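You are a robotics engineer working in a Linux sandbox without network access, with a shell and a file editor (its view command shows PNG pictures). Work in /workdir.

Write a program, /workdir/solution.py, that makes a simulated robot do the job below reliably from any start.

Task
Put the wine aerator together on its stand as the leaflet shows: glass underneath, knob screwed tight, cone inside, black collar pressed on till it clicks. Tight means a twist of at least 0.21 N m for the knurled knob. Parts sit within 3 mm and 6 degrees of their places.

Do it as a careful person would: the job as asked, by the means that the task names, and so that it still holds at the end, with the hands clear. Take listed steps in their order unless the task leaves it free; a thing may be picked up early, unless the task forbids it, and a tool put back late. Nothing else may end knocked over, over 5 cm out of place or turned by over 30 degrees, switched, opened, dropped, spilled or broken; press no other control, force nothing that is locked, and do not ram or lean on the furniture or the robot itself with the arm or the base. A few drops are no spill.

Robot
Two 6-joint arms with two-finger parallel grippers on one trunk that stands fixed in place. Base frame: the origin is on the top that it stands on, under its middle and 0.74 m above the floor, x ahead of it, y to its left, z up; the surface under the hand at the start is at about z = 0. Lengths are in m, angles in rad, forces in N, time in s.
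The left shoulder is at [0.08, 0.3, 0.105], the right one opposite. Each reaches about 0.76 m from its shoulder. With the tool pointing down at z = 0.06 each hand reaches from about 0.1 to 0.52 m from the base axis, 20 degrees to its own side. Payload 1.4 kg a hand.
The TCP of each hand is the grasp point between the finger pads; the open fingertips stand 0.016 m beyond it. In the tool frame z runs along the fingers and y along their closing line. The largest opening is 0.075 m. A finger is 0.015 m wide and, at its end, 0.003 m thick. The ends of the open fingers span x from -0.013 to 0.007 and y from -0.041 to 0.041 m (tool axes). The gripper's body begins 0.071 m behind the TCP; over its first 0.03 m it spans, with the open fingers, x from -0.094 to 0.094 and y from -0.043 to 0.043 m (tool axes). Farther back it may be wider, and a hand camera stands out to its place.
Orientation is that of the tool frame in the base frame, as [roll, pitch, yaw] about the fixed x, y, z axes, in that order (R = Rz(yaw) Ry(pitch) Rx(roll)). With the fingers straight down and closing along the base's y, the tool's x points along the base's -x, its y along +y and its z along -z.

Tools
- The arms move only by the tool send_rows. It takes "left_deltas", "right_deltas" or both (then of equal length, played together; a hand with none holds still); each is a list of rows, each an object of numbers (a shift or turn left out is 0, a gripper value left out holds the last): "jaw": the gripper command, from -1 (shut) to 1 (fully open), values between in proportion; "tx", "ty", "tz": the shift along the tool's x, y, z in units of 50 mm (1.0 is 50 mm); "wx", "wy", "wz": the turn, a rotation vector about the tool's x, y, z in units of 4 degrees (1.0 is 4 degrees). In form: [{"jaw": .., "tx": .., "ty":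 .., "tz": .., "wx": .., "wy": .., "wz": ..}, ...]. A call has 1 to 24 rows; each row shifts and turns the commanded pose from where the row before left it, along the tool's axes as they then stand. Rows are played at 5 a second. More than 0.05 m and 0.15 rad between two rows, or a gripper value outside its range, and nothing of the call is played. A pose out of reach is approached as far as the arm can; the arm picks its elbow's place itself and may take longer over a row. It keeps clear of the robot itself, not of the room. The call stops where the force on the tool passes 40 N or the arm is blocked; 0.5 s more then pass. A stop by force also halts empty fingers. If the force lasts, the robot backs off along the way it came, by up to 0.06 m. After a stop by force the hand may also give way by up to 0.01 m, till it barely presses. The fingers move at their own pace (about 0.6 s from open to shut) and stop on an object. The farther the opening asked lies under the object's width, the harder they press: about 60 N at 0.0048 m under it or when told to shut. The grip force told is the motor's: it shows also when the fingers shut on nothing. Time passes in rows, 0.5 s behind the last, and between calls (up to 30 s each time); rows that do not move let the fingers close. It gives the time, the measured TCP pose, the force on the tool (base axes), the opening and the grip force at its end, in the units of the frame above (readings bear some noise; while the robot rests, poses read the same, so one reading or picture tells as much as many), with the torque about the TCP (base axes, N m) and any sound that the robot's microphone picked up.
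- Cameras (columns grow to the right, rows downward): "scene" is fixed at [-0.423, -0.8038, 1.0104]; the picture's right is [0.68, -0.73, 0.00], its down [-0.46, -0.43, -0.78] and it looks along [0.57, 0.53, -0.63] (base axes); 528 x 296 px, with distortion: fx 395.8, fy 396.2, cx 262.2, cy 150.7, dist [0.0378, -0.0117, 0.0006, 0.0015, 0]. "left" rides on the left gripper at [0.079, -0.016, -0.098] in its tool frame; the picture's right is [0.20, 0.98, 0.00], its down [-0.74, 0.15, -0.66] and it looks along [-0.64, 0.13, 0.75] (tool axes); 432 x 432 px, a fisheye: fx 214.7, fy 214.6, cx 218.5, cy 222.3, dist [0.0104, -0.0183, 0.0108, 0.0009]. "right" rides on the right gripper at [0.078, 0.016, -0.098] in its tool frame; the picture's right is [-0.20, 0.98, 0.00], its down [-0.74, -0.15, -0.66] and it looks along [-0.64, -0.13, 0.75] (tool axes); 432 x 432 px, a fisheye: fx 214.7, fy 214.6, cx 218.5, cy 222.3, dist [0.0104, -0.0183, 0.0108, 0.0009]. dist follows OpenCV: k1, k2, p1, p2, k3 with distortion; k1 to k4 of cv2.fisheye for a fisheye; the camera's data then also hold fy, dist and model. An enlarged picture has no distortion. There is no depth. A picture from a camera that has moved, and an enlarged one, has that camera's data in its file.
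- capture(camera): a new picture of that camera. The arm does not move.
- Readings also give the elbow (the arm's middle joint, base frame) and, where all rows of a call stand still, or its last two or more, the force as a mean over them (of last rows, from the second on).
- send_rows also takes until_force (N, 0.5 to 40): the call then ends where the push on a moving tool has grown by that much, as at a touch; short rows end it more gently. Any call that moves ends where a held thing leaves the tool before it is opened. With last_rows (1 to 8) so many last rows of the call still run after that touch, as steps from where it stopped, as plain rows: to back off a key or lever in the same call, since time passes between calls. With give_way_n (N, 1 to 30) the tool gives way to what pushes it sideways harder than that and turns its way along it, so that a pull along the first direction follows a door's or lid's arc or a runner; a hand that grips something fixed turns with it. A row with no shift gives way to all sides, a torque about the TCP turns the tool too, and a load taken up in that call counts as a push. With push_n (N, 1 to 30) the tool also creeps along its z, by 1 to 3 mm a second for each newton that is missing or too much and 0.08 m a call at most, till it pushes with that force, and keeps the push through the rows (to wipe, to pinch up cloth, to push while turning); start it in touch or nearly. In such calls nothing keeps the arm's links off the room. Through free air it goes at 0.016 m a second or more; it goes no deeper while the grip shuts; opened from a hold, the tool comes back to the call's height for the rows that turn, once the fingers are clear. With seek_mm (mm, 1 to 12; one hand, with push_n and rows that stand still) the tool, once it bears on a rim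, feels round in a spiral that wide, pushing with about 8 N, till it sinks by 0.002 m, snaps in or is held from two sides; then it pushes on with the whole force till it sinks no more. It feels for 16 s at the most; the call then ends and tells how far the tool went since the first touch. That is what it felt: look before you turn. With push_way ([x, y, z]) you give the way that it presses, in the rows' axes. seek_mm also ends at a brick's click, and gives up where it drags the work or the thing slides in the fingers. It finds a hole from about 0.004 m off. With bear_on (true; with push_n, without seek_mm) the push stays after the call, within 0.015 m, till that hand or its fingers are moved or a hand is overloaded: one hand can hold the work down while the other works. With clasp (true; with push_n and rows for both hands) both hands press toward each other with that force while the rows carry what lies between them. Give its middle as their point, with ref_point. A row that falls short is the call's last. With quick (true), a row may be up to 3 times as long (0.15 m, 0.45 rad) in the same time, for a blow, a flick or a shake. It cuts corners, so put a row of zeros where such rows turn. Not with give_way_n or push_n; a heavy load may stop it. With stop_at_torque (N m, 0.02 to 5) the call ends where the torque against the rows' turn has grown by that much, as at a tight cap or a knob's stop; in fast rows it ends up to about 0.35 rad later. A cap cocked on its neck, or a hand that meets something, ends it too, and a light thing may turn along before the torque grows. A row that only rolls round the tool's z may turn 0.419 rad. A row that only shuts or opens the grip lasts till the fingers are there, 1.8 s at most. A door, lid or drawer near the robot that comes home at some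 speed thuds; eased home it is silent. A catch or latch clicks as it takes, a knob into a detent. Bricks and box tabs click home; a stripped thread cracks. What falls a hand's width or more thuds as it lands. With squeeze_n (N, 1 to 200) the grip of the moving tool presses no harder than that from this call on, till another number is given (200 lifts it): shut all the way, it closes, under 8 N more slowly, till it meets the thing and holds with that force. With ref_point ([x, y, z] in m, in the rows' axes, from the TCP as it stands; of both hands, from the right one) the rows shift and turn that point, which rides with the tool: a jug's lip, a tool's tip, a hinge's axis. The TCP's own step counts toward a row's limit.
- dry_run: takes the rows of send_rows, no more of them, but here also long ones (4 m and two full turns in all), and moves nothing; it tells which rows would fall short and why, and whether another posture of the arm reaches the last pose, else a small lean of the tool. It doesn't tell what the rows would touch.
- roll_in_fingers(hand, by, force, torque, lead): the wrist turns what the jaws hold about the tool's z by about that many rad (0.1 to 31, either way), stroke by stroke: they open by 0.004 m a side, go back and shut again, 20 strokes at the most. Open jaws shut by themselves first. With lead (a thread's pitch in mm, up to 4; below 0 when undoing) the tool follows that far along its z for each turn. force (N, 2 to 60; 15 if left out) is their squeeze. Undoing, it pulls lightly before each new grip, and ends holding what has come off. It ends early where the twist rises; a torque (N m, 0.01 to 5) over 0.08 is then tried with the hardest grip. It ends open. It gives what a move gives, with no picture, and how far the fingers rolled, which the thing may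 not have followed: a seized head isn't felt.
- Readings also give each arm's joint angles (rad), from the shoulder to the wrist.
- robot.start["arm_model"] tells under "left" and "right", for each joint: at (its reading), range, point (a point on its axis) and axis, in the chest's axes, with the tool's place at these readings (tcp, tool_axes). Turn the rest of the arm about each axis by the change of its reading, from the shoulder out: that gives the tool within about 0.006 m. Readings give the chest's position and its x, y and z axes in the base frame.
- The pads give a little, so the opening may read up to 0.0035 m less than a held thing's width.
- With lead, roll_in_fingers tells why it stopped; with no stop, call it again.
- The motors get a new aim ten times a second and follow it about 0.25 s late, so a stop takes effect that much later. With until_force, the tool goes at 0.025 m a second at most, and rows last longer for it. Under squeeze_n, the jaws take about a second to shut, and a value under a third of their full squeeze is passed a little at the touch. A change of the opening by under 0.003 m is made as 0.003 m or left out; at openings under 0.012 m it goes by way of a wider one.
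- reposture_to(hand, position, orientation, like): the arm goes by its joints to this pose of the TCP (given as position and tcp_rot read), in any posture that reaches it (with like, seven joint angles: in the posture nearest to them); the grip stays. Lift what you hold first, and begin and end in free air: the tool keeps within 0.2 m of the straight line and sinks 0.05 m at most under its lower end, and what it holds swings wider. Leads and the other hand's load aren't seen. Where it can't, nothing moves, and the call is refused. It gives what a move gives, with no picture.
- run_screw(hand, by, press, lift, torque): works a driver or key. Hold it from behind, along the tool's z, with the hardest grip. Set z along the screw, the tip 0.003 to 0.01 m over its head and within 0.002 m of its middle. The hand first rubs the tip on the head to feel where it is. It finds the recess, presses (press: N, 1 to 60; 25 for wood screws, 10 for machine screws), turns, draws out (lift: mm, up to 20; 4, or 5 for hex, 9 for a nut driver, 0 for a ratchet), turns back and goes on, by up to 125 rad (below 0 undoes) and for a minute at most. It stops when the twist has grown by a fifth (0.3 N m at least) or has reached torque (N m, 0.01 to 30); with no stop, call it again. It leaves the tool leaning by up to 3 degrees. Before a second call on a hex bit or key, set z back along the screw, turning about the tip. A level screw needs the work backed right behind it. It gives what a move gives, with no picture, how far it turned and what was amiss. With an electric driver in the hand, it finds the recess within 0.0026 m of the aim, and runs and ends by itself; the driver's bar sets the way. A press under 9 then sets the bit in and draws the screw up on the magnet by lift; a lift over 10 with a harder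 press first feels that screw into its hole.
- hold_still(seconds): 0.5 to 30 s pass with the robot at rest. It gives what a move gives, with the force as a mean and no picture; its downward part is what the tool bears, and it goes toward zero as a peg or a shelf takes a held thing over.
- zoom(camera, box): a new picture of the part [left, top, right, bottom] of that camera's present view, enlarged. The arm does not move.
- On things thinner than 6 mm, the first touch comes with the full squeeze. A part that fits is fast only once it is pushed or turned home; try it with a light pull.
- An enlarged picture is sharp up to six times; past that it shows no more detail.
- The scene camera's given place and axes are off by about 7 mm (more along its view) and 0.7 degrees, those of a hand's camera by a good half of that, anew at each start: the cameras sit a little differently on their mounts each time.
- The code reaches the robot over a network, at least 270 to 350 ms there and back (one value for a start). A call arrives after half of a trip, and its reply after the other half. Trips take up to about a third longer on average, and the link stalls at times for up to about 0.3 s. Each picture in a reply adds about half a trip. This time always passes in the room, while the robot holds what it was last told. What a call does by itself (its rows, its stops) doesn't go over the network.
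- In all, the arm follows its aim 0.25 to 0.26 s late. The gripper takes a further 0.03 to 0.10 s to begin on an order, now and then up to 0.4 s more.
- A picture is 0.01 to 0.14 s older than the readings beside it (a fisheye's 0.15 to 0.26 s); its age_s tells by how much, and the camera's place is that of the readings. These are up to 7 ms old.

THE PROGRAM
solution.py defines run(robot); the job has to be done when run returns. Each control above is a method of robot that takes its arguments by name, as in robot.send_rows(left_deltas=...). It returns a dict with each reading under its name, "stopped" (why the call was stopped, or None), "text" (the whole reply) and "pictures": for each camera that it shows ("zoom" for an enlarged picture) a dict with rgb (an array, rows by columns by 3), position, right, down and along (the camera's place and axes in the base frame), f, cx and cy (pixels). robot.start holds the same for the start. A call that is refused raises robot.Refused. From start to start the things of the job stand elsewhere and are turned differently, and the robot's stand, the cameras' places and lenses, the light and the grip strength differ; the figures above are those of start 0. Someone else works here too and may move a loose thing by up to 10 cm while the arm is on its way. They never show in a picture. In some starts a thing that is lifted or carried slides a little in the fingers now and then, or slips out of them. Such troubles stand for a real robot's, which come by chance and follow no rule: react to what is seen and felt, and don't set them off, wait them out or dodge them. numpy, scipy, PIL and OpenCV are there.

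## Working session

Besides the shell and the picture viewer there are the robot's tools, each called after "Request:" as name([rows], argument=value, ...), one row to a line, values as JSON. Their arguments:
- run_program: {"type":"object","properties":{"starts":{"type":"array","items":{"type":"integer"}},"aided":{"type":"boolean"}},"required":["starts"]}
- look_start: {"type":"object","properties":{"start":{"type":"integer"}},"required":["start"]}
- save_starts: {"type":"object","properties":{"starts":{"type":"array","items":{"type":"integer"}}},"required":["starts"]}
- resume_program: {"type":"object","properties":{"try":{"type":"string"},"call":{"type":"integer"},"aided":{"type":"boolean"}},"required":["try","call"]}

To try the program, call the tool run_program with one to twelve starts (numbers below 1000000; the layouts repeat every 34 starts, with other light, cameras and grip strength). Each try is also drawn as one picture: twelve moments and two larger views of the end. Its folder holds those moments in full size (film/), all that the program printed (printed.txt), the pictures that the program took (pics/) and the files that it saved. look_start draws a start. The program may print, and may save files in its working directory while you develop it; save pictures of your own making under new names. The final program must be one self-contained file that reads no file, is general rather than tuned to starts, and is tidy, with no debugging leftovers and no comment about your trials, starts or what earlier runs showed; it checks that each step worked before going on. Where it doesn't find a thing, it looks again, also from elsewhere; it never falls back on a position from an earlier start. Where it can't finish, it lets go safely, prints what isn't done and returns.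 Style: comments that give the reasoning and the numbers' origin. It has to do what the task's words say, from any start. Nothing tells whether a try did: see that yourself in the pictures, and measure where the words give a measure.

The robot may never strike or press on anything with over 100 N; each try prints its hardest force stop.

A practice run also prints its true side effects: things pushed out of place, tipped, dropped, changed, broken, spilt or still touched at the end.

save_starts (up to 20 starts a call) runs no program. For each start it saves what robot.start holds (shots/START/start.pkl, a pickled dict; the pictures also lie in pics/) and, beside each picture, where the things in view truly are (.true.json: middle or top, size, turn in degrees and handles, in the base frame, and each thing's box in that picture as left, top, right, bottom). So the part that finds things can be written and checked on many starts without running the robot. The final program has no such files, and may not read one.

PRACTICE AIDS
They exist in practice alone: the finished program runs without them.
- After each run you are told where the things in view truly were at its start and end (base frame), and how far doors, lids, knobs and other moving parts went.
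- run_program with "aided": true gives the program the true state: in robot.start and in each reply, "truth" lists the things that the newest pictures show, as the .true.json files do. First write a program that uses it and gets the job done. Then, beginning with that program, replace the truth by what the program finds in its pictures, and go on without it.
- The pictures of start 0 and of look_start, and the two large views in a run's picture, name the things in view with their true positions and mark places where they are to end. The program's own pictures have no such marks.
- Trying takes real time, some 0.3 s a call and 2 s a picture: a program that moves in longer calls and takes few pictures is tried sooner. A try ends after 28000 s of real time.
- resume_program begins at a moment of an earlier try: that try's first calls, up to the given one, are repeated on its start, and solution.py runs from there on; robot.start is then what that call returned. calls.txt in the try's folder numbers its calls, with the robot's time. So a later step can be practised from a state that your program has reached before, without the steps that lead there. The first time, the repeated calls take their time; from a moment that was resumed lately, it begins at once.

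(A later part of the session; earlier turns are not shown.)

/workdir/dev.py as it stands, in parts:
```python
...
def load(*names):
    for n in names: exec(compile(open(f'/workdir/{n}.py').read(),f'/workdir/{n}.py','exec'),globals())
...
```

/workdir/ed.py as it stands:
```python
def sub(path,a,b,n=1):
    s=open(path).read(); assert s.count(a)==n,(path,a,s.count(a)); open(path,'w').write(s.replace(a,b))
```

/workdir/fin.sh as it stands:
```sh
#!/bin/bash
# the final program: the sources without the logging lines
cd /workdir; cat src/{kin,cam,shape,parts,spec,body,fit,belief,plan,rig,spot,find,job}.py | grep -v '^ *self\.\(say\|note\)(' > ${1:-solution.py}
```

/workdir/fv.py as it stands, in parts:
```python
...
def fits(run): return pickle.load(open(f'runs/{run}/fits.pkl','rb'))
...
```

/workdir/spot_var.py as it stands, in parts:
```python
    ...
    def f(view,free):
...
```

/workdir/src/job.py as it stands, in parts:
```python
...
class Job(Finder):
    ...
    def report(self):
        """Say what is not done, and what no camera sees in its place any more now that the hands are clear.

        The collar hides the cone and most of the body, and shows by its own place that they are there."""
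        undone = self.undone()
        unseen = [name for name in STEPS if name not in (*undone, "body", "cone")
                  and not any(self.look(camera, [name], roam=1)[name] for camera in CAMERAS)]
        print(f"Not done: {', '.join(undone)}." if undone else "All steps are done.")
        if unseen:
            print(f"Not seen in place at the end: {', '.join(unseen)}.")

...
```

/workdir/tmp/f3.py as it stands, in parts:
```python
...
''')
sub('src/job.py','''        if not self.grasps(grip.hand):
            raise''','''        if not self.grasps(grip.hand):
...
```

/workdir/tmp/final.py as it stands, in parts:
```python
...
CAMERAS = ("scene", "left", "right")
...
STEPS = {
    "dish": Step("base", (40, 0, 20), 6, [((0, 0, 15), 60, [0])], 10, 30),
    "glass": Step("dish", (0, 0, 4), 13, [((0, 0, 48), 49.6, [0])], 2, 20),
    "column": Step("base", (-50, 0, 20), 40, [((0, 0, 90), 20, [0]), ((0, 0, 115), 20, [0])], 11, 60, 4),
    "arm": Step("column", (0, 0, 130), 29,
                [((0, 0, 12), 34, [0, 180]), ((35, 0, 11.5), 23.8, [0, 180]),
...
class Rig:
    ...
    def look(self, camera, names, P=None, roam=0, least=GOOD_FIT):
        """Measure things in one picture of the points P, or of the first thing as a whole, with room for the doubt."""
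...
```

```bash
cd /workdir; grep 'EXP\|TEXT' runs/049_start205/log.txt | cut -c1-150
```

```text
EXP 0 shut [0.216, -0.221, 0.03] 55.0 [0.6, -2.6, 0.4] [0.03, 0.05, 0.04]
EXP 0 step 14 [0.216, -0.221, 0.03] 55.0 [1.6, -4.1, 2.4] [0.11, 0.03, 0.03]
EXP 0 step 0 [0.216, -0.221, 0.03] 55.0 [0.2, 1.4, -0.1] [-0.06, -0.02, 0.01]
EXP 0 step -15 [0.215, -0.221, 0.03] 54.0 [0.1, -1.4, 0.3] [0.07, 0.02, 0.02]
EXP 0 step -29 [0.215, -0.221, 0.03] 54.0 [1.5, -2.9, 1.4] [0.08, -0.02, 0.03]
EXP 1 shut [0.215, -0.221, 0.03] 54.0 [-0.9, 2.1, -0.6] [-0.11, 0.02, 0.03]
EXP 1 step 14 [0.215, -0.221, 0.03] 54.0 [0.8, -1.1, 0.5] [0.02, 0.02, 0.0]
EXP 1 step 0 [0.215, -0.221, 0.03] 54.0 [0.3, -1.7, 0.6] [0.07, 0.01, 0.01]
EXP 1 step -15 [0.215, -0.221, 0.03] 54.0 [0.5, -1.8, 0.9] [0.06, 0.05, -0.02]
EXP 1 step -29 [0.215, -0.221, 0.03] 54.0 [0.0, -1.4, 0.3] [0.05, 0.05, 0.0]
EXP 2 shut [0.215, -0.221, 0.03] 54.0 [0.4, 2.4, 0.2] [-0.07, -0.06, 0.0]
EXP 2 step 14 [0.215, -0.221, 0.03] 54.0 [0.8, -2.1, 0.6] [-0.02, 0.0, -0.02]
EXP 2 step 0 [0.215, -0.221, 0.03] 54.0 [-0.9, 2.8, 0.0] [-0.1, -0.03, 0.03]
EXP 2 step -15 [0.215, -0.221, 0.03] 54.0 [-0.1, -1.0, 0.8] [-0.02, -0.01, 0.0]
EXP 2 step -29 [0.215, -0.221, 0.03] 54.0 [1.8, -1.4, 1.1] [0.03, 0.0, 0.0]
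EXP 3 shut [0.215, -0.221, 0.03] 54.0 [0.0, -1.7, 0.5] [0.02, -0.05, -0.04]
EXP 3 step 14 [0.215, -0.221, 0.03] 54.0 [0.5, -0.8, 1.2] [0.03, 0.01, 0.01]
EXP 3 step 0 [0.215, -0.221, 0.03] 54.0 [0.4, -2.3, 0.6] [0.03, 0.05, -0.01]
EXP 3 step -15 [0.214, -0.221, 0.03] 53.0 [1.2, -6.3, 2.6] [0.07, -0.02, 0.06]
EXP 3 step -29 [0.214, -0.221, 0.03] 53.0 [1.0, -2.2, 2.0] [0.11, 0.03, 0.03]
EXP 4 shut [0.214, -0.221, 0.03] 53.0 [0.7, 1.4, 0.2] [-0.04, 0.0, -0.02]
EXP 4 down [0.214, -0.221, 0.03] 53.0 [3.0, -6.4, 8.9] [0.11, 0.04, 0.04]
EXP 5 shut [0.214, -0.221, 0.03] 53.0 [0.0, -3.3, 3.1] [0.08, 0.05, 0.0]
EXP 5 down [0.213, -0.22, 0.03] 52.0 [-3.6, 2.0, 2.4] [-0.05, -0.03, 0.09]
EXP 6 shut [0.201, -0.214, 0.03] 71.0 [-0.2, 0.3, 0.7] [-0.04, -0.02, -0.03]
EXP 6 down [0.201, -0.214, 0.03] 71.0 [-0.6, -1.3, 4.3] [-0.06, 0.07, -0.02]
   TEXT 444 left hand out of reach, approached as far as the arm can: row 16 (row 16: the arm would meet the other arm; short by 0.016 m and 0.035 rad
EXP 0 shut [0.201, -0.214, 0.03] 71.0 [-0.3, 0.0, 0.3] [-0.11, 0.0, 0.07]
EXP 0 step 10 [0.201, -0.214, 0.03] 71.0 [-1.2, 2.1, -0.4] [-0.12, -0.02, 0.01]
EXP 0 step 0 [0.201, -0.214, 0.03] 70.0 [0.2, 0.0, 0.2] [-0.02, -0.01, -0.01]
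EXP 0 step -9 [0.198, -0.214, 0.03] 69.0 [-3.2, 6.0, -1.1] [-0.1, -0.05, 0.08]
EXP 0 step -20 [0.198, -0.214, 0.03] 69.0 [-1.4, 1.8, 0.6] [-0.12, -0.01, -0.02]
EXP 1 shut [0.198, -0.214, 0.03] 69.0 [0.1, -0.9, 0.6] [0.05, 0.01, -0.04]
EXP 1 step 10 [0.198, -0.214, 0.03] 69.0 [0.5, 0.2, -1.1] [-0.13, -0.02, -0.02]
EXP 1 step 0 [0.196, -0.214, 0.03] 67.0 [-0.6, -0.3, -1.0] [0.01, 0.0, 0.04]
EXP 1 step -9 [0.195, -0.214, 0.03] 67.0 [-2.3, 4.5, -3.7] [-0.11, -0.05, 0.04]
EXP 1 step -20 [0.195, -0.214, 0.03] 67.0 [1.3, -3.3, 0.1] [-0.05, 0.01, 0.0]
EXP 2 shut [0.195, -0.214, 0.03] 67.0 [0.0, -0.7, -0.7] [0.02, -0.01, 0.01]
EXP 2 step 10 [0.195, -0.214, 0.03] 67.0 [-1.9, 4.5, 0.6] [-0.12, -0.04, -0.03]
EXP 2 step 0 [0.195, -0.214, 0.03] 67.0 [-0.3, 1.8, 0.0] [-0.08, -0.04, -0.05]
EXP 2 step -9 [0.194, -0.214, 0.03] 66.0 [-0.8, 1.4, -0.1] [-0.08, -0.02, 0.03]
EXP 2 step -20 [0.193, -0.214, 0.03] 66.0 [-1.3, 4.2, -0.7] [-0.13, 0.01, -0.01]
EXP 3 shut [0.193, -0.214, 0.03] 66.0 [0.5, 0.2, 0.3] [0.02, -0.02, -0.01]
EXP 3 step 10 [0.193, -0.214, 0.03] 66.0 [-1.1, 3.3, 0.2] [-0.15, -0.05, 0.01]
EXP 3 step 0 [0.191, -0.213, 0.03] 64.0 [-0.3, 4.4, -0.5] [-0.09, -0.03, -0.04]
EXP 3 step -9 [0.19, -0.213, 0.03] 63.0 [-1.3, 2.5, 0.2] [-0.12, -0.02, 0.03]
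EXP 3 step -20 [0.19, -0.213, 0.03] 63.0 [-0.7, 1.0, 0.1] [-0.04, -0.03, 0.01]
EXP 4 shut [0.19, -0.213, 0.03] 63.0 [-0.2, 3.1, 0.3] [-0.08, -0.03, -0.01]
EXP 4 down [0.19, -0.213, 0.03] 63.0 [1.4, -4.2, 6.5] [0.02, 0.02, 0.01]
   TEXT 529 stopped in row 4 (left hand): the held thing left the tool; the commanded pose is now the measured one
EXP 0 shut [0.189, -0.213, 0.03] 65.0 [0.5, 0.7, -0.1] [-0.02, 0.02, 0.01]
EXP 0 step 10 [0.189, -0.213, 0.03] 65.0 [0.3, 1.8, -0.2] [-0.11, -0.06, -0.01]
EXP 0 step 0 [0.186, -0.213, 0.03] 64.0 [-1.9, 2.5, 0.3] [-0.07, -0.03, 0.06]
EXP 0 step -9 [0.185, -0.213, 0.03] 63.0 [-0.5, 0.7, -0.8] [-0.06, -0.04, -0.02]
EXP 0 step -20 [0.185, -0.213, 0.03] 63.0 [-0.4, 0.2, -1.8] [-0.03, 0.0, 0.06]
EXP 1 shut [0.185, -0.213, 0.03] 63.0 [-0.7, 4.3, 0.7] [-0.13, 0.03, 0.03]
EXP 1 step 10 [0.185, -0.213, 0.03] 63.0 [-0.5, 2.8, 0.0] [-0.09, -0.01, -0.03]
EXP 1 step 0 [0.185, -0.213, 0.03] 63.0 [0.2, -2.3, 0.5] [0.0, -0.01, 0.02]
EXP 1 step -9 [0.185, -0.213, 0.03] 63.0 [0.4, -2.1, 0.3] [0.02, -0.02, 0.03]
EXP 1 step -20 [0.185, -0.213, 0.03] 63.0 [-0.6, 2.0, 0.2] [-0.07, -0.03, 0.01]
EXP 2 shut [0.185, -0.213, 0.03] 63.0 [0.0, -0.1, -0.2] [-0.09, -0.04, -0.01]
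EXP 2 step 10 [0.185, -0.213, 0.03] 63.0 [-1.4, 1.1, -0.3] [-0.07, 0.0, 0.05]
EXP 2 step 0 [0.185, -0.213, 0.03] 63.0 [0.5, -0.9, 0.6] [0.09, 0.03, 0.0]
EXP 2 step -9 [0.185, -0.213, 0.03] 63.0 [-1.0, 4.6, -3.0] [-0.1, -0.04, 0.03]
EXP 2 step -20 [0.185, -0.213, 0.03] 63.0 [-0.7, 1.0, -0.9] [0.01, -0.03, 0.01]
EXP 3 shut [0.185, -0.213, 0.03] 63.0 [0.0, -0.2, -0.3] [0.0, 0.02, -0.02]
EXP 3 step 10 [0.185, -0.213, 0.03] 63.0 [-0.7, 2.2, 0.1] [-0.07, -0.03, -0.03]
EXP 3 step 0 [0.185, -0.213, 0.03] 63.0 [0.2, -0.2, -0.1] [-0.03, -0.01, -0.03]
EXP 3 step -9 [0.185, -0.213, 0.03] 63.0 [-1.9, 3.4, -0.3] [-0.12, 0.0, 0.01]
EXP 3 step -20 [0.185, -0.213, 0.03] 63.0 [-0.8, 1.6, 0.4] [-0.15, -0.01, -0.01]
EXP 4 shut [0.185, -0.213, 0.03] 63.0 [-1.6, 1.3, 0.7] [-0.12, 0.02, 0.04]
EXP 4 down [0.185, -0.213, 0.03] 63.0 [-1.2, 2.0, 3.7] [-0.11, -0.01, 0.02]
EXP 5 shut [0.185, -0.213, 0.03] 63.0 [-0.8, -1.6, 0.6] [0.02, -0.04, -0.03]
EXP 5 down [0.185, -0.213, 0.03] 63.0 [-0.5, 0.3, 3.6] [-0.12, -0.02, -0.02]
   TEXT 624 stopped in row 4 (left hand): the held thing left the tool; the commanded pose is now the measured one
EXP 0 shut [0.183, -0.213, 0.03] 65.0 [-0.4, -1.4, -0.3] [0.01, 0.02, 0.01]
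EXP 0 step 10 [0.183, -0.213, 0.03] 65.0 [-0.6, 1.6, -1.7] [-0.07, -0.03, -0.01]
EXP 0 step 0 [0.183, -0.213, 0.03] 65.0 [1.8, -5.3, 0.9] [0.05, 0.03, 0.04]
EXP 0 step -9 [0.183, -0.213, 0.03] 65.0 [-1.8, 2.2, -2.6] [-0.12, -0.08, -0.01]
EXP 0 step -20 [0.183, -0.213, 0.03] 65.0 [-1.0, 2.5, -0.7] [-0.06, -0.05, 0.03]
EXP 1 shut [0.183, -0.213, 0.03] 65.0 [0.2, -1.0, 1.6] [0.08, 0.07, 0.05]
EXP 1 step 10 [0.183, -0.213, 0.03] 65.0 [-0.3, 1.5, -0.1] [-0.14, -0.06, -0.02]
EXP 1 step 0 [0.183, -0.213, 0.03] 65.0 [-0.4, 2.8, 0.1] [-0.1, -0.01, -0.02]
EXP 1 step -9 [0.183, -0.213, 0.03] 65.0 [-2.1, 5.8, 0.0] [-0.13, -0.02, 0.03]
EXP 1 step -20 [0.183, -0.213, 0.03] 65.0 [-1.9, 4.6, 0.0] [-0.11, -0.06, 0.01]
EXP 2 shut [0.183, -0.213, 0.03] 65.0 [-0.7, 2.3, 0.5] [-0.18, 0.0, 0.01]
EXP 2 step 10 [0.183, -0.213, 0.03] 65.0 [1.0, -1.4, 0.4] [0.05, 0.04, -0.03]
EXP 2 step 0 [0.183, -0.213, 0.03] 65.0 [-0.7, -0.3, 0.2] [-0.03, 0.05, 0.04]
EXP 2 step -9 [0.183, -0.213, 0.03] 65.0 [-1.3, -0.4, -0.7] [-0.03, -0.02, 0.0]
EXP 2 step -20 [0.183, -0.213, 0.03] 65.0 [-2.2, 1.2, 0.0] [-0.07, 0.0, 0.02]
EXP 3 shut [0.183, -0.213, 0.03] 65.0 [0.5, -2.7, -0.1] [0.06, -0.05, 0.02]
EXP 3 step 10 [0.183, -0.213, 0.03] 65.0 [0.6, 0.6, 0.1] [-0.07, 0.02, 0.0]
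EXP 3 step 0 [0.183, -0.213, 0.03] 65.0 [-0.2, -1.2, 1.9] [0.1, 0.03, 0.02]
EXP 3 step -9 [0.183, -0.213, 0.03] 65.0 [-0.3, 1.3, -0.9] [0.0, -0.01, 0.0]
EXP 3 step -20 [0.183, -0.213, 0.03] 65.0 [-1.2, 3.2, -1.2] [-0.16, -0.03, 0.02]
EXP 4 shut [0.183, -0.213, 0.03] 65.0 [0.3, 0.8, 0.0] [-0.05, -0.02, 0.01]
EXP 4 down [0.183, -0.213, 0.03] 65.0 [-1.5, 0.9, 5.6] [-0.06, 0.01, 0.02]
   TEXT 711 stopped in row 6 (left hand): the held thing left the tool; the commanded pose is now the measured one
EXP 0 shut [0.184, -0.213, 0.03] 66.0 [0.1, -0.1, 0.1] [-0.02, 0.02, 0.05]
EXP 0 step 7 [0.184, -0.213, 0.03] 66.0 [0.2, -2.9, 0.0] [-0.01, 0.02, -0.02]
EXP 0 step 0 [0.184, -0.213, 0.03] 66.0 [-0.1, 0.2, 0.0] [-0.1, 0.0, 0.01]
EXP 0 step -7 [0.184, -0.213, 0.03] 66.0 [-0.1, -0.1, 0.1] [0.0, 0.0, 0.05]
EXP 0 step -14 [0.183, -0.213, 0.03] 65.0 [1.6, -1.7, -0.3] [-0.03, 0.02, -0.04]
EXP 1 shut [0.183, -0.213, 0.03] 65.0 [-0.1, 2.8, -0.5] [-0.03, 0.0, -0.07]
EXP 1 step 7 [0.183, -0.213, 0.03] 65.0 [-0.3, 3.9, -0.3] [-0.15, -0.02, 0.0]
EXP 1 step 0 [0.183, -0.213, 0.03] 65.0 [-0.3, 0.1, 0.1] [-0.04, 0.02, 0.06]
EXP 1 step -7 [0.183, -0.212, 0.03] 65.0 [-1.0, 2.2, 0.1] [-0.09, -0.03, 0.03]
EXP 1 step -14 [0.183, -0.212, 0.03] 65.0 [0.6, -0.5, 0.1] [-0.01, -0.01, -0.01]
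EXP 2 shut [0.183, -0.212, 0.03] 65.0 [-0.5, -0.7, -0.1] [-0.01, 0.0, -0.05]
EXP 2 step 7 [0.183, -0.212, 0.03] 65.0 [0.3, 1.9, -1.9] [-0.1, -0.03, 0.0]
EXP 2 step 0 [0.183, -0.212, 0.03] 65.0 [0.5, -1.9, 0.3] [-0.03, -0.05, 0.01]
EXP 2 step -7 [0.183, -0.212, 0.03] 65.0 [-1.2, 2.1, 0.4] [-0.03, -0.04, -0.03]
EXP 2 step -14 [0.183, -0.212, 0.03] 65.0 [-3.4, 4.7, -0.2] [-0.09, -0.08, 0.04]
EXP 3 shut [0.183, -0.212, 0.03] 65.0 [1.0, -1.4, 1.3] [0.04, 0.03, 0.04]
EXP 3 step 7 [0.183, -0.212, 0.03] 65.0 [0.6, 1.0, 0.6] [-0.01, -0.02, 0.03]
EXP 3 step 0 [0.183, -0.212, 0.03] 65.0 [0.1, 1.1, 0.4] [-0.07, -0.02, 0.02]
EXP 3 step -7 [0.183, -0.212, 0.03] 65.0 [-0.8, 2.7, 0.4] [-0.14, -0.05, -0.04]
EXP 3 step -14 [0.183, -0.212, 0.03] 65.0 [0.2, 1.0, 0.3] [-0.04, 0.03, 0.03]
EXP 4 shut [0.183, -0.212, 0.03] 65.0 [0.4, -2.7, -0.1] [0.1, 0.0, 0.0]
EXP 4 down [0.183, -0.212, 0.03] 65.0 [-0.4, -1.0, 4.2] [-0.03, 0.05, 0.04]
EXP 5 shut [0.183, -0.212, 0.03] 65.0 [-1.1, 1.1, 0.2] [-0.1, 0.02, -0.06]
EXP 5 down [0.183, -0.212, 0.03] 65.0 [1.1, -1.4, 6.7] [0.05, 0.06, 0.05]
EXP 6 shut [0.183, -0.212, 0.03] 65.0 [0.0, -1.7, 1.1] [0.0, 0.03, 0.03]
EXP 6 down [0.183, -0.212, 0.03] 65.0 [0.8, -4.4, 6.4] [0.02, 0.01, 0.05]
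EXP 7 shut [0.177, -0.212, 0.03] 71.0 [-0.7, 1.8, 0.7] [-0.12, 0.0, 0.0]
EXP 7 down [0.177, -0.212, 0.03] 71.0 [0.6, -2.5, 5.0] [0.06, 0.01, 0.06]
EXP 0 shut [0.176, -0.212, 0.03] 71.0 [-0.5, 1.6, 0.6] [-0.04, 0.0, 0.0]
EXP 0 step 10 [0.176, -0.212, 0.03] 71.0 [-1.5, 2.5, 0.8] [-0.16, -0.02, 0.03]
EXP 0 step 0 [0.176, -0.212, 0.03] 71.0 [1.7, -2.6, 0.3] [-0.05, 0.01, -0.02]
EXP 0 step -9 [0.176, -0.212, 0.03] 71.0 [0.4, 0.9, 0.5] [-0.03, 0.01, 0.1]
EXP 0 step -20 [0.176, -0.212, 0.03] 71.0 [-0.4, -0.9, 0.1] [-0.08, 0.03, 0.01]
EXP 1 shut [0.176, -0.212, 0.03] 71.0 [1.6, -1.8, 0.2] [-0.02, 0.04, 0.0]
EXP 1 step 10 [0.176, -0.212, 0.03] 71.0 [-1.4, 2.3, 0.2] [-0.11, 0.01, -0.01]
EXP 1 step 0 [0.176, -0.212, 0.03] 71.0 [-1.0, 1.3, 1.1] [-0.1, -0.04, 0.01]
EXP 1 step -9 [0.176, -0.212, 0.03] 71.0 [0.2, -4.1, 0.6] [-0.08, -0.02, 0.03]
EXP 1 step -20 [0.176, -0.212, 0.03] 71.0 [-3.6, 5.1, 1.0] [0.02, -0.07, 0.06]
EXP 2 shut [0.176, -0.212, 0.03] 71.0 [1.1, -4.2, 2.4] [0.07, 0.01, 0.02]
EXP 2 step 10 [0.176, -0.212, 0.03] 71.0 [-1.1, -1.4, 0.2] [0.0, -0.04, 0.02]
EXP 2 step 0 [0.176, -0.212, 0.03] 71.0 [0.0, -0.2, -0.5] [-0.12, -0.02, -0.01]
EXP 2 step -9 [0.176, -0.212, 0.03] 71.0 [-2.4, 3.5, 0.5] [-0.09, -0.07, 0.05]
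EXP 2 step -20 [0.176, -0.212, 0.03] 71.0 [-5.8, 8.0, 0.2] [-0.05, 0.04, -0.06]
EXP 3 shut [0.176, -0.212, 0.03] 71.0 [-0.2, 0.5, 0.0] [0.01, -0.01, -0.01]
EXP 3 step 10 [0.176, -0.212, 0.03] 71.0 [0.1, -0.3, -0.9] [-0.01, -0.01, 0.03]
EXP 3 step 0 [0.176, -0.212, 0.03] 71.0 [0.0, 1.6, 0.0] [-0.05, 0.06, -0.01]
EXP 3 step -9 [0.176, -0.212, 0.03] 71.0 [-1.1, 2.6, -0.1] [-0.09, 0.0, -0.01]
EXP 3 step -20 [0.176, -0.212, 0.03] 71.0 [-2.6, 4.6, -0.2] [-0.05, -0.05, -0.01]
EXP 4 shut [0.176, -0.212, 0.03] 71.0 [0.3, 0.6, 0.5] [-0.05, 0.03, -0.01]
EXP 4 down [0.176, -0.212, 0.03] 71.0 [1.3, -2.3, 7.0] [0.05, 0.06, -0.02]
EXP 5 shut [0.181, -0.212, 0.03] 67.0 [0.2, -1.6, -0.7] [0.03, -0.02, -0.02]
EXP 5 down [0.181, -0.212, 0.03] 67.0 [-3.5, 6.4, -0.3] [-0.13, 0.07, -0.01]
EXP 6 shut [0.181, -0.212, 0.03] 67.0 [1.0, -2.3, 1.7] [0.07, -0.02, -0.06]
EXP 6 down [0.181, -0.212, 0.03] 67.0 [-5.0, 6.8, -0.3] [-0.09, 0.06, 0.0]
EXP 7 shut [0.181, -0.212, 0.03] 67.0 [-0.7, 0.6, -0.3] [-0.07, -0.02, -0.03]
EXP 7 down [0.181, -0.212, 0.03] 67.0 [-3.6, 6.0, 0.3] [-0.16, 0.05, -0.02]
EXP 8 shut [0.181, -0.212, 0.03] 67.0 [-1.6, 3.9, -0.4] [-0.11, -0.02, -0.02]
EXP 8 down [0.181, -0.212, 0.03] 67.0 [1.4, -2.8, 7.8] [0.11, 0.05, -0.01]
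EXP 9 shut [0.181, -0.212, 0.03] 67.0 [1.4, -1.8, 1.6] [0.05, 0.0, -0.01]
EXP 9 plain [0.181, -0.212, 0.03] 67.0 [-3.8, 7.0, 0.7] [-0.14, 0.01, -0.01]
EXP 10 shut [0.181, -0.212, 0.03] 67.0 [0.2, -1.4, 0.3] [-0.01, 0.04, -0.01]
EXP 10 plain [0.181, -0.212, 0.03] 67.0 [4.0, -6.5, 3.6] [0.18, 0.03, 0.02]
EXP 11 shut [0.181, -0.212, 0.03] 67.0 [-0.6, 1.0, 0.0] [-0.05, 0.0, 0.02]
EXP 11 plain [0.181, -0.212, 0.03] 67.0 [3.0, -6.4, 3.3] [0.15, 0.02, 0.08]
EXP 12 shut [0.181, -0.212, 0.03] 67.0 [1.7, -5.5, 2.2] [0.09, 0.01, -0.03]
EXP 12 plain [0.181, -0.212, 0.03] 67.0 [0.3, 2.3, 0.5] [-0.01, 0.02, 0.0]
EXP 13 shut [0.181, -0.212, 0.03] 67.0 [-0.3, 0.2, -0.6] [-0.08, 0.03, 0.02]
EXP 13 plain [0.181, -0.212, 0.03] 67.0 [-1.6, 2.6, 0.5] [-0.05, 0.01, 0.0]
EXP 14 shut [0.181, -0.212, 0.03] 67.0 [-0.3, 1.4, -0.6] [-0.11, 0.0, -0.01]
```

```bash
cd /workdir; export OMP_NUM_THREADS=1; python - <<'E'
import pickle,glob,numpy as np
o=[]
for d in sorted(glob.glob('runs/04[023458]_start*')):
    try: F=pickle.load(open(d+'/fits.pkl','rb'))
    except Exception as e: continue
    B=[f['truth']['base'] for f in F if 'base' in f['truth']]
    s=int(d.split('start')[1]); m=1000*np.linalg.norm(np.subtract(B[0]['centre'],B[-1]['centre'])); a=B[-1]['yaw']-B[0]['yaw']
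    if m>3 or abs(a)>2: o.append((s%34,d[5:8],round(m),a))
print(sorted(o))
E
```

```text
[(1, '042', 18, -13.0), (1, '043', 19, -13.0), (1, '048', 19, -13.0), (1, '048', 19, -13.0), (19, '040', 4, 3.0), (19, '044', 16, -5.0)]
```

```bash
cd /workdir; export OMP_NUM_THREADS=1; python - <<'E'
from ed import sub
sub('src/job.py','''        The collar hides the cone and most of the body, and shows by its own place that they are there."""
        undone = self.undone()
        unseen = [name for name in STEPS if name not in (*undone, "body", "cone")
                  and not any(self.look(camera, [name], roam=1)[name] for camera in CAMERAS)]
''','''        The glass, the knob and the sieve rest on the other parts, and so speak for those that they hide."""
        undone = self.undone()
        unseen = [name for name in ("glass", "knob", "sieve")
                  if name not in undone and not any(self.look(camera, [name], roam=1)[name] for camera in CAMERAS)]
''')
E
grep -n "let go there" -B3 -A6 src/job.py; ./fin.sh tmp/final.py; awk 'length>120' tmp/final.py; ./mk.sh exp/util.py exp/harness.py exp/e17.py; grep -c experiment solution.py; rm -rf src_050; cp -r src src_050
```

```text
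229-                self.press(hand)
230-            if name == "glass":
231-                # The dish leaves it 2.8 mm of play a side, and on the floor it sticks wherever it first touches. So it
232:                # is centred just over the floor, and let go there.
233-                self.line_up(name, hand, lambda: goal(0.003))
234-            else:
235-                # Aimed at where it is, the hand doesn't spring away when the jaws open.
236-                self.ease(hand, b.pose(hand), free=False)
237-        # A part that is let go short of its seat drops home, or else it sticks, cocked.
238-        short = max(1000 * between(goal(0), b.pose(name))[2] - 2, 0)
0
```

Request:
run_program(starts=[148,149,150,151,152,153,154,155,156,157,158,159], aided=true)

```text
start 148: the program ran to its end; ended at 1755 s after 743 calls; force stops 0; side effects: none; picture: runs/050_start148/film.png
truly, at the start (base frame, m): slate base middle [0.327, 0.168, 0.03], turned 1.0 degrees; drip dish middle [0.412, 0.641, 0.009], turned 94.0 degrees; small tasting glass middle [0.265, 0.01, 0.037], turned 166.0 degrees; square column middle [0.254, 0.511, 0.01], turned 90.0 degrees; wooden arm middle [0.358, 0.409, 0.008], turned -35.0 degrees; aerator body middle [0.257, 0.274, 0.043], turned -74.0 degrees; spreader cone middle [0.153, -0.106, 0.023], turned -106.0 degrees; sediment sieve middle [0.16, 0.271, 0.012], turned 121.0 degrees; knurled knob middle [0.082, 0.468, 0.011], turned 160.0 degrees; pouring collar middle [0.227, 0.371, 0.022], turned 107.0 degrees; wine aerator leaflet middle [0.626, 0.602, 0.133], turned -100.0 degrees
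truly, at the end (base frame, m): slate base middle [0.327, 0.167, 0.03], turned 0.0 degrees; drip dish middle [0.367, 0.167, 0.029], turned -111.0 degrees; small tasting glass middle [0.366, 0.167, 0.061], turned -170.0 degrees; square column middle [0.278, 0.166, 0.1], turned -90.0 degrees; wooden arm middle [0.327, 0.166, 0.158], turned -1.0 degrees; aerator body middle [0.368, 0.165, 0.159], turned -63.0 degrees; sediment sieve middle [0.37, 0.165, 0.237], turned -171.0 degrees; knurled knob middle [0.278, 0.166, 0.178], turned -98.0 degrees; pouring collar middle [0.369, 0.165, 0.216], turned 127.0 degrees
All steps are done.
743 1752s cpu 108 DONE 9 ['body 2.2mm 1deg', 'cone 2.3mm 1deg']

start 149: the program ran to its end; ended at 1716 s after 794 calls; force stops 0; side effects: none; picture: runs/050_start149/film.png
truly, at the start (base frame, m): slate base middle [0.331, 0.032, 0.03], turned -40.0 degrees; drip dish middle [0.029, 0.157, 0.009], turned 104.0 degrees; small tasting glass middle [0.46, -0.213, 0.037], turned -37.0 degrees; square column middle [0.231, 0.246, 0.01], turned 91.0 degrees; wooden arm middle [0.352, 0.31, 0.008], turned 60.0 degrees; aerator body middle [0.365, -0.165, 0.043], turned 52.0 degrees; spreader cone middle [0.253, -0.286, 0.023], turned -70.0 degrees; sediment sieve middle [0.214, -0.133, 0.012], turned 96.0 degrees; knurled knob middle [0.152, 0.039, 0.011], turned -129.0 degrees; pouring collar middle [0.442, -0.34, 0.022], turned 36.0 degrees; wine aerator leaflet middle [0.555, 0.239, 0.133], turned -89.0 degrees
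truly, at the end (base frame, m): slate base middle [0.331, 0.031, 0.03], turned -40.0 degrees; drip dish middle [0.362, 0.006, 0.029], turned 136.0 degrees; small tasting glass middle [0.362, 0.006, 0.061], turned 0.0 degrees; square column middle [0.293, 0.063, 0.1], turned -40.0 degrees; wooden arm middle [0.331, 0.031, 0.158], turned -40.0 degrees; aerator body middle [0.363, 0.004, 0.159], turned 62.0 degrees; sediment sieve middle [0.363, 0.003, 0.237], turned 125.0 degrees; knurled knob middle [0.294, 0.062, 0.178], turned -158.0 degrees; pouring collar middle [0.363, 0.004, 0.216], turned 85.0 degrees
Trouble: the left arm stopped: stopped in row 13 (left hand): the arm was blocked; the commanded pose is now the measured one.
Trouble: the left arm stopped: stopped in row 9 (left hand): the held thing left the tool; the commanded pose is now the measured 
All steps are done.
794 1713s cpu 119 DONE 9 []

start 150: the program ran to its end; ended at 1707 s after 709 calls; force stops 0; side effects: none; picture: runs/050_start150/film.png
truly, at the start (base frame, m): slate base middle [0.324, -0.088, 0.03], turned -173.0 degrees; drip dish middle [0.43, 0.216, 0.009], turned -43.0 degrees; small tasting glass middle [0.236, -0.294, 0.037], turned -103.0 degrees; square column middle [0.185, 0.012, 0.01], turned 99.0 degrees; wooden arm middle [0.358, 0.084, 0.008], turned -61.0 degrees; aerator body middle [0.351, -0.38, 0.043], turned -6.0 degrees; spreader cone middle [0.39, -0.252, 0.023], turned 62.0 degrees; sediment sieve middle [0.13, -0.13, 0.012], turned 56.0 degrees; knurled knob middle [0.35, 0.277, 0.011], turned -70.0 degrees; pouring collar middle [0.212, -0.465, 0.022], turned -46.0 degrees; wine aerator leaflet middle [0.623, 0.102, 0.133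], turned -88.0 degrees
truly, at the end (base frame, m): slate base middle [0.324, -0.088, 0.03], turned -173.0 degrees; drip dish middle [0.285, -0.093, 0.029], turned -87.0 degrees; small tasting glass middle [0.284, -0.092, 0.061], turned -88.0 degrees; square column middle [0.373, -0.082, 0.1], turned 97.0 degrees; wooden arm middle [0.324, -0.088, 0.158], turned -173.0 degrees; aerator body middle [0.283, -0.093, 0.159], turned 47.0 degrees; sediment sieve middle [0.282, -0.093, 0.237], turned 83.0 degrees; knurled knob middle [0.372, -0.082, 0.178], turned -97.0 degrees; pouring collar middle [0.283, -0.093, 0.216], turned 63.0 degrees
All steps are done.
709 1704s cpu  98 DONE 9 []

start 151: the program ran to its end; ended at 816 s after 546 calls; force stops 0; side effects: none; picture: runs/050_start151/film.png
truly, at the start (base frame, m): slate base middle [0.295, -0.1, 0.03], turned -90.0 degrees; drip dish middle [0.393, 0.132, 0.009], turned 59.0 degrees; small tasting glass middle [0.408, -0.134, 0.037], turned 35.0 degrees; square column middle [0.27, 0.174, 0.01], turned 106.0 degrees; wooden arm middle [0.128, 0.099, 0.008], turned -9.0 degrees; aerator body middle [0.201, -0.311, 0.043], turned 40.0 degrees; spreader cone middle [0.376, -0.235, 0.023], turned -72.0 degrees; sediment sieve middle [0.522, -0.1, 0.012], turned -74.0 degrees; knurled knob middle [0.19, 0.013, 0.011], turned -87.0 degrees; pouring collar middle [0.151, -0.141, 0.022], turned 146.0 degrees; wine aerator leaflet middle [0.577, 0.189, 0.133], turned -84.0 degrees
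truly, at the end (base frame, m): slate base middle [0.295, -0.1, 0.03], turned -90.0 degrees; drip dish middle [0.295, -0.14, 0.029], turned 151.0 degrees; small tasting glass middle [0.295, -0.138, 0.061], turned 16.0 degrees; square column middle [0.295, -0.05, 0.1], turned -90.0 degrees; wooden arm middle [0.295, -0.099, 0.157], turned -90.0 degrees; aerator body middle [0.201, -0.311, 0.043], turned 40.0 degrees; spreader cone middle [0.376, -0.235, 0.023], turned -72.0 degrees; sediment sieve middle [0.522, -0.1, 0.012], turned -74.0 degrees; knurled knob middle [0.24, 0.018, 0.011], turned -72.0 degrees; pouring collar middle [0.151, -0.141, 0.022], turned 146.0 degrees
Trouble: the glass is not where it was.
Trouble: the right arm stopped: stopped in row 10 (right hand): the held thing left the tool; the commanded pose is now the measur
Trouble: the right arm stopped: stopped in row 7 (right hand): the held thing left the tool; the commanded pose is now the measure
Trouble: no way is found to bring the knob to its place.
Not done: knob, body, cone, collar, sieve.
546  814s cpu 126 DONE 4 ['knob 187.6mm 180deg', 'body 227.1mm 0deg', 'cone 198.1mm 0deg', 'collar 193.6mm 0deg', 'sieve 374.6mm 0

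start 152: the program ran to its end; ended at 1621 s after 721 calls; force stops 0; side effects: none; picture: runs/050_start152/film.png
truly, at the start (base frame, m): slate base middle [0.308, 0.02, 0.03], turned -1.0 degrees; drip dish middle [0.44, 0.39, 0.009], turned 154.0 degrees; small tasting glass middle [0.485, -0.124, 0.037], turned -158.0 degrees; square column middle [0.293, 0.345, 0.01], turned 53.0 degrees; wooden arm middle [0.124, 0.147, 0.008], turned 60.0 degrees; aerator body middle [0.355, -0.18, 0.043], turned -144.0 degrees; spreader cone middle [0.157, 0.002, 0.023], turned -128.0 degrees; sediment sieve middle [0.282, -0.294, 0.012], turned 180.0 degrees; knurled knob middle [0.34, 0.222, 0.011], turned 120.0 degrees; pouring collar middle [0.471, 0.064, 0.022], turned -24.0 degrees; wine aerator leaflet middle [0.637, 0.321, 0.133], turned -86.0 degrees
truly, at the end (base frame, m): slate base middle [0.308, 0.02, 0.03], turned -2.0 degrees; drip dish middle [0.348, 0.019, 0.029], turned 104.0 degrees; small tasting glass middle [0.348, 0.018, 0.061], turned -130.0 degrees; square column middle [0.258, 0.021, 0.1], turned -92.0 degrees; wooden arm middle [0.308, 0.02, 0.158], turned -2.0 degrees; aerator body middle [0.349, 0.019, 0.159], turned -127.0 degrees; sediment sieve middle [0.349, 0.019, 0.237], turned -159.0 degrees; knurled knob middle [0.259, 0.021, 0.178], turned 107.0 degrees; pouring collar middle [0.349, 0.019, 0.216], turned -32.0 degrees
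Trouble: the glass is not where it was.
All steps are done.
721 1616s cpu 100 DONE 9 []

start 153: the program ran to its end; ended at 1493 s after 614 calls; force stops 0; side effects: none; picture: runs/050_start153/film.png
truly, at the start (base frame, m): slate base middle [0.193, -0.09, 0.03], turned -4.0 degrees; drip dish middle [0.412, -0.135, 0.009], turned 59.0 degrees; small tasting glass middle [0.442, 0.037, 0.037], turned 156.0 degrees; square column middle [0.325, 0.06, 0.01], turned 55.0 degrees; wooden arm middle [0.105, 0.137, 0.008], turned -125.0 degrees; aerator body middle [0.423, -0.461, 0.043], turned 70.0 degrees; spreader cone middle [0.132, -0.484, 0.023], turned 179.0 degrees; sediment sieve middle [0.272, -0.281, 0.012], turned -156.0 degrees; knurled knob middle [0.351, 0.196, 0.011], turned 96.0 degrees; pouring collar middle [0.438, -0.265, 0.022], turned 72.0 degrees; wine aerator leaflet middle [0.625, 0.182, 0.133], turned -80.0 degrees
truly, at the end (base frame, m): slate base middle [0.193, -0.09, 0.03], turned -4.0 degrees; drip dish middle [0.233, -0.092, 0.029], turned 83.0 degrees; small tasting glass middle [0.235, -0.091, 0.061], turned 131.0 degrees; square column middle [0.144, -0.087, 0.1], turned -94.0 degrees; wooden arm middle [0.193, -0.09, 0.158], turned -4.0 degrees; aerator body middle [0.234, -0.092, 0.159], turned 137.0 degrees; sediment sieve middle [0.235, -0.092, 0.237], turned 175.0 degrees; knurled knob middle [0.144, -0.087, 0.178], turned 27.0 degrees; pouring collar middle [0.234, -0.092, 0.216], turned 111.0 degrees; wine aerator leaflet middle [0.625, 0.182, 0.133], turned -80.0 degrees
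All steps are done.
614 1489s cpu  84 DONE 9 ['glass 2.3mm 0deg']

start 154: the program ran to its end; ended at 1677 s after 742 calls; force stops 0; side effects: none; picture: runs/050_start154/film.png
truly, at the start (base frame, m): slate base middle [0.475, -0.467, 0.03], turned 89.0 degrees; drip dish middle [0.182, -0.421, 0.009], turned 75.0 degrees; small tasting glass middle [0.342, 0.047, 0.037], turned 65.0 degrees; square column middle [0.333, -0.483, 0.01], turned -87.0 degrees; wooden arm middle [0.163, -0.551, 0.008], turned -21.0 degrees; aerator body middle [0.446, -0.214, 0.043], turned -24.0 degrees; spreader cone middle [0.247, 0.053, 0.023], turned 120.0 degrees; sediment sieve middle [0.218, -0.064, 0.012], turned 16.0 degrees; knurled knob middle [0.35, -0.256, 0.011], turned 101.0 degrees; pouring collar middle [0.156, -0.229, 0.022], turned 152.0 degrees; wine aerator leaflet middle [-0.07, -0.593, 0.133], turned 94.0 degrees
truly, at the end (base frame, m): slate base middle [0.475, -0.467, 0.03], turned 89.0 degrees; drip dish middle [0.475, -0.427, 0.029], turned 111.0 degrees; small tasting glass middle [0.474, -0.425, 0.061], turned -1.0 degrees; square column middle [0.474, -0.516, 0.1], turned -1.0 degrees; wooden arm middle [0.477, -0.467, 0.158], turned 87.0 degrees; aerator body middle [0.479, -0.426, 0.159], turned -60.0 degrees; sediment sieve middle [0.479, -0.425, 0.237], turned -53.0 degrees; knurled knob middle [0.474, -0.516, 0.178], turned 51.0 degrees; pouring collar middle [0.479, -0.425, 0.216], turned -144.0 degrees; wine aerator leaflet middle [-0.07, -0.593, 0.133], turned 94.0 degrees
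Trouble: the right arm stopped: stopped in row 6 (right hand): the held thing left the tool; the commanded pose is now the measure
Trouble: the dish is not where it was.
All steps are done.
742 1674s cpu 110 DONE 9 ['glass 2.3mm 0deg', 'arm 2.1mm 1deg', 'body 3.5mm 1deg']

start 155: the program ran to its end; ended at 1678 s after 702 calls; force stops 0; side effects: none; picture: runs/050_start155/film.png
truly, at the start (base frame, m): slate base middle [0.288, -0.212, 0.03], turned -81.0 degrees; drip dish middle [0.409, -0.071, 0.009], turned -85.0 degrees; small tasting glass middle [0.302, -0.454, 0.037], turned 111.0 degrees; square column middle [0.275, 0.02, 0.01], turned 104.0 degrees; wooden arm middle [0.108, -0.136, 0.008], turned -49.0 degrees; aerator body middle [0.213, -0.368, 0.043], turned 114.0 degrees; spreader cone middle [0.135, -0.52, 0.023], turned -65.0 degrees; sediment sieve middle [0.485, -0.189, 0.012], turned 97.0 degrees; knurled knob middle [0.313, 0.213, 0.011], turned -22.0 degrees; pouring collar middle [0.49, -0.401, 0.022], turned -94.0 degrees; wine aerator leaflet middle [0.595, 0.136, 0.133], turned -101.0 degrees
truly, at the end (base frame, m): slate base middle [0.29, -0.21, 0.03], turned -79.0 degrees; drip dish middle [0.298, -0.25, 0.029], turned -149.0 degrees; small tasting glass middle [0.3, -0.25, 0.061], turned -117.0 degrees; square column middle [0.281, -0.161, 0.1], turned -79.0 degrees; wooden arm middle [0.29, -0.21, 0.158], turned -79.0 degrees; aerator body middle [0.298, -0.25, 0.159], turned 97.0 degrees; sediment sieve middle [0.299, -0.251, 0.237], turned 129.0 degrees; knurled knob middle [0.281, -0.162, 0.178], turned -70.0 degrees; pouring collar middle [0.298, -0.251, 0.216], turned -63.0 degrees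; wine aerator leaflet middle [0.595, 0.136, 0.133], turned -101.0 degrees
All steps are done.
702 1674s cpu  99 DONE 9 []

start 156: the program ran to its end; ended at 1600 s after 711 calls; force stops 0; side effects: none; picture: runs/050_start156/film.png
truly, at the start (base frame, m): slate base middle [0.22, -0.088, 0.03], turned 27.0 degrees; drip dish middle [0.366, 0.148, 0.009], turned 21.0 degrees; small tasting glass middle [0.232, -0.238, 0.037], turned 58.0 degrees; square column middle [0.24, 0.128, 0.01], turned 85.0 degrees; wooden arm middle [0.148, 0.109, 0.008], turned 55.0 degrees; aerator body middle [0.467, -0.106, 0.043], turned 177.0 degrees; spreader cone middle [0.395, -0.219, 0.023], turned -83.0 degrees; sediment sieve middle [0.372, -0.345, 0.012], turned -129.0 degrees; knurled knob middle [0.439, 0.008, 0.011], turned -9.0 degrees; pouring collar middle [0.537, -0.255, 0.022], turned 19.0 degrees; wine aerator leaflet middle [0.622, 0.206, 0.133], turned -96.0 degrees
truly, at the end (base frame, m): slate base middle [0.22, -0.088, 0.03], turned 27.0 degrees; drip dish middle [0.257, -0.07, 0.029], turned -10.0 degrees; small tasting glass middle [0.255, -0.07, 0.061], turned 51.0 degrees; square column middle [0.176, -0.11, 0.1], turned -63.0 degrees; wooden arm middle [0.221, -0.089, 0.158], turned 26.0 degrees; aerator body middle [0.258, -0.071, 0.159], turned 27.0 degrees; sediment sieve middle [0.258, -0.07, 0.237], turned -78.0 degrees; knurled knob middle [0.177, -0.11, 0.178], turned -56.0 degrees; pouring collar middle [0.258, -0.071, 0.216], turned 65.0 degrees; wine aerator leaflet middle [0.622, 0.206, 0.133], turned -96.0 degrees
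Trouble: the right arm comes too near the robot itself.
Trouble: the left arm stopped: stopped in row 9 (left hand): the held thing left the tool; the commanded pose is now the measured 
All steps are done.
711 1596s cpu 107 DONE 9 ['body 2.6mm 1deg']

start 157: the program ran to its end; ended at 1640 s after 692 calls; force stops 0; side effects: none; picture: runs/050_start157/film.png
truly, at the start (base frame, m): slate base middle [0.301, 0.012, 0.03], turned 81.0 degrees; drip dish middle [0.14, 0.145, 0.009], turned 150.0 degrees; small tasting glass middle [0.432, -0.068, 0.037], turned 92.0 degrees; square column middle [0.243, 0.278, 0.01], turned 82.0 degrees; wooden arm middle [0.391, 0.209, 0.008], turned -84.0 degrees; aerator body middle [0.149, -0.135, 0.043], turned -98.0 degrees; spreader cone middle [0.537, -0.168, 0.023], turned 68.0 degrees; sediment sieve middle [0.382, -0.352, 0.012], turned -35.0 degrees; knurled knob middle [0.149, -0.036, 0.011], turned -152.0 degrees; pouring collar middle [0.204, -0.358, 0.022], turned -10.0 degrees; wine aerator leaflet middle [0.592, 0.33, 0.133], turned -74.0 degrees
truly, at the end (base frame, m): slate base middle [0.301, 0.012, 0.03], turned 81.0 degrees; drip dish middle [0.308, 0.051, 0.029], turned 96.0 degrees; small tasting glass middle [0.308, 0.052, 0.061], turned 90.0 degrees; square column middle [0.293, -0.037, 0.1], turned -9.0 degrees; wooden arm middle [0.302, 0.012, 0.158], turned 80.0 degrees; aerator body middle [0.309, 0.052, 0.159], turned -65.0 degrees; sediment sieve middle [0.309, 0.053, 0.237], turned 19.0 degrees; knurled knob middle [0.294, -0.036, 0.178], turned -145.0 degrees; pouring collar middle [0.309, 0.053, 0.216], turned 131.0 degrees; wine aerator leaflet middle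 [0.592, 0.33, 0.133], turned -74.0 degrees
All steps are done.
692 1636s cpu 104 DONE 9 []

start 158: the program ran to its end; ended at 1705 s after 689 calls; force stops 0; side effects: none; picture: runs/050_start158/film.png
truly, at the start (base frame, m): slate base middle [0.221, 0.003, 0.03], turned 132.0 degrees; drip dish middle [0.381, 0.152, 0.009], turned -132.0 degrees; small tasting glass middle [0.279, -0.202, 0.037], turned -96.0 degrees; square column middle [0.272, 0.279, 0.01], turned 109.0 degrees; wooden arm middle [0.53, -0.021, 0.008], turned -29.0 degrees; aerator body middle [0.395, -0.165, 0.043], turned 85.0 degrees; spreader cone middle [0.399, 0.022, 0.023], turned -16.0 degrees; sediment sieve middle [0.495, -0.148, 0.012], turned 48.0 degrees; knurled knob middle [0.19, 0.148, 0.011], turned -101.0 degrees; pouring collar middle [0.275, -0.291, 0.022], turned -119.0 degrees; wine aerator leaflet middle [0.603, 0.285, 0.133], turned -100.0 degrees
truly, at the end (base frame, m): slate base middle [0.221, 0.003, 0.03], turned 132.0 degrees; drip dish middle [0.194, 0.032, 0.029], turned 179.0 degrees; small tasting glass middle [0.193, 0.032, 0.061], turned -85.0 degrees; square column middle [0.254, -0.034, 0.1], turned -48.0 degrees; wooden arm middle [0.221, 0.003, 0.158], turned 131.0 degrees; aerator body middle [0.194, 0.034, 0.159], turned 136.0 degrees; sediment sieve middle [0.193, 0.035, 0.237], turned 103.0 degrees; knurled knob middle [0.253, -0.033, 0.178], turned -102.0 degrees; pouring collar middle [0.194, 0.035, 0.216], turned 22.0 degrees
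Trouble: the fingers shut to 0 mm on the arm.
All steps are done.
689 1701s cpu 103 DONE 9 ['knob 2.1mm 1deg']

start 159: the program ran to its end; ended at 1612 s after 639 calls; force stops 0; side effects: none; picture: runs/050_start159/film.png
truly, at the start (base frame, m): slate base middle [0.348, -0.109, 0.03], turned -90.0 degrees; drip dish middle [0.407, 0.156, 0.009], turned -170.0 degrees; small tasting glass middle [0.383, -0.558, 0.037], turned 122.0 degrees; square column middle [0.288, 0.153, 0.01], turned 74.0 degrees; wooden arm middle [0.15, 0.159, 0.008], turned -69.0 degrees; aerator body middle [0.322, -0.353, 0.043], turned -19.0 degrees; spreader cone middle [0.255, -0.312, 0.023], turned 12.0 degrees; sediment sieve middle [0.534, -0.239, 0.012], turned -83.0 degrees; knurled knob middle [0.131, -0.025, 0.011], turned 108.0 degrees; pouring collar middle [0.113, -0.13, 0.022], turned -52.0 degrees; wine aerator leaflet middle [0.598, 0.067, 0.133], turned -84.0 degrees
truly, at the end (base frame, m): slate base middle [0.348, -0.109, 0.03], turned -90.0 degrees; drip dish middle [0.348, -0.149, 0.029], turned 123.0 degrees; small tasting glass middle [0.347, -0.149, 0.061], turned 179.0 degrees; square column middle [0.348, -0.059, 0.1], turned -90.0 degrees; wooden arm middle [0.348, -0.109, 0.158], turned -90.0 degrees; aerator body middle [0.348, -0.15, 0.159], turned -29.0 degrees; sediment sieve middle [0.348, -0.151, 0.237], turned -60.0 degrees; knurled knob middle [0.348, -0.06, 0.178], turned 120.0 degrees; pouring collar middle [0.348, -0.15, 0.216], turned -22.0 degrees
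All steps are done.
639 1608s cpu  94 DONE 9 []
```

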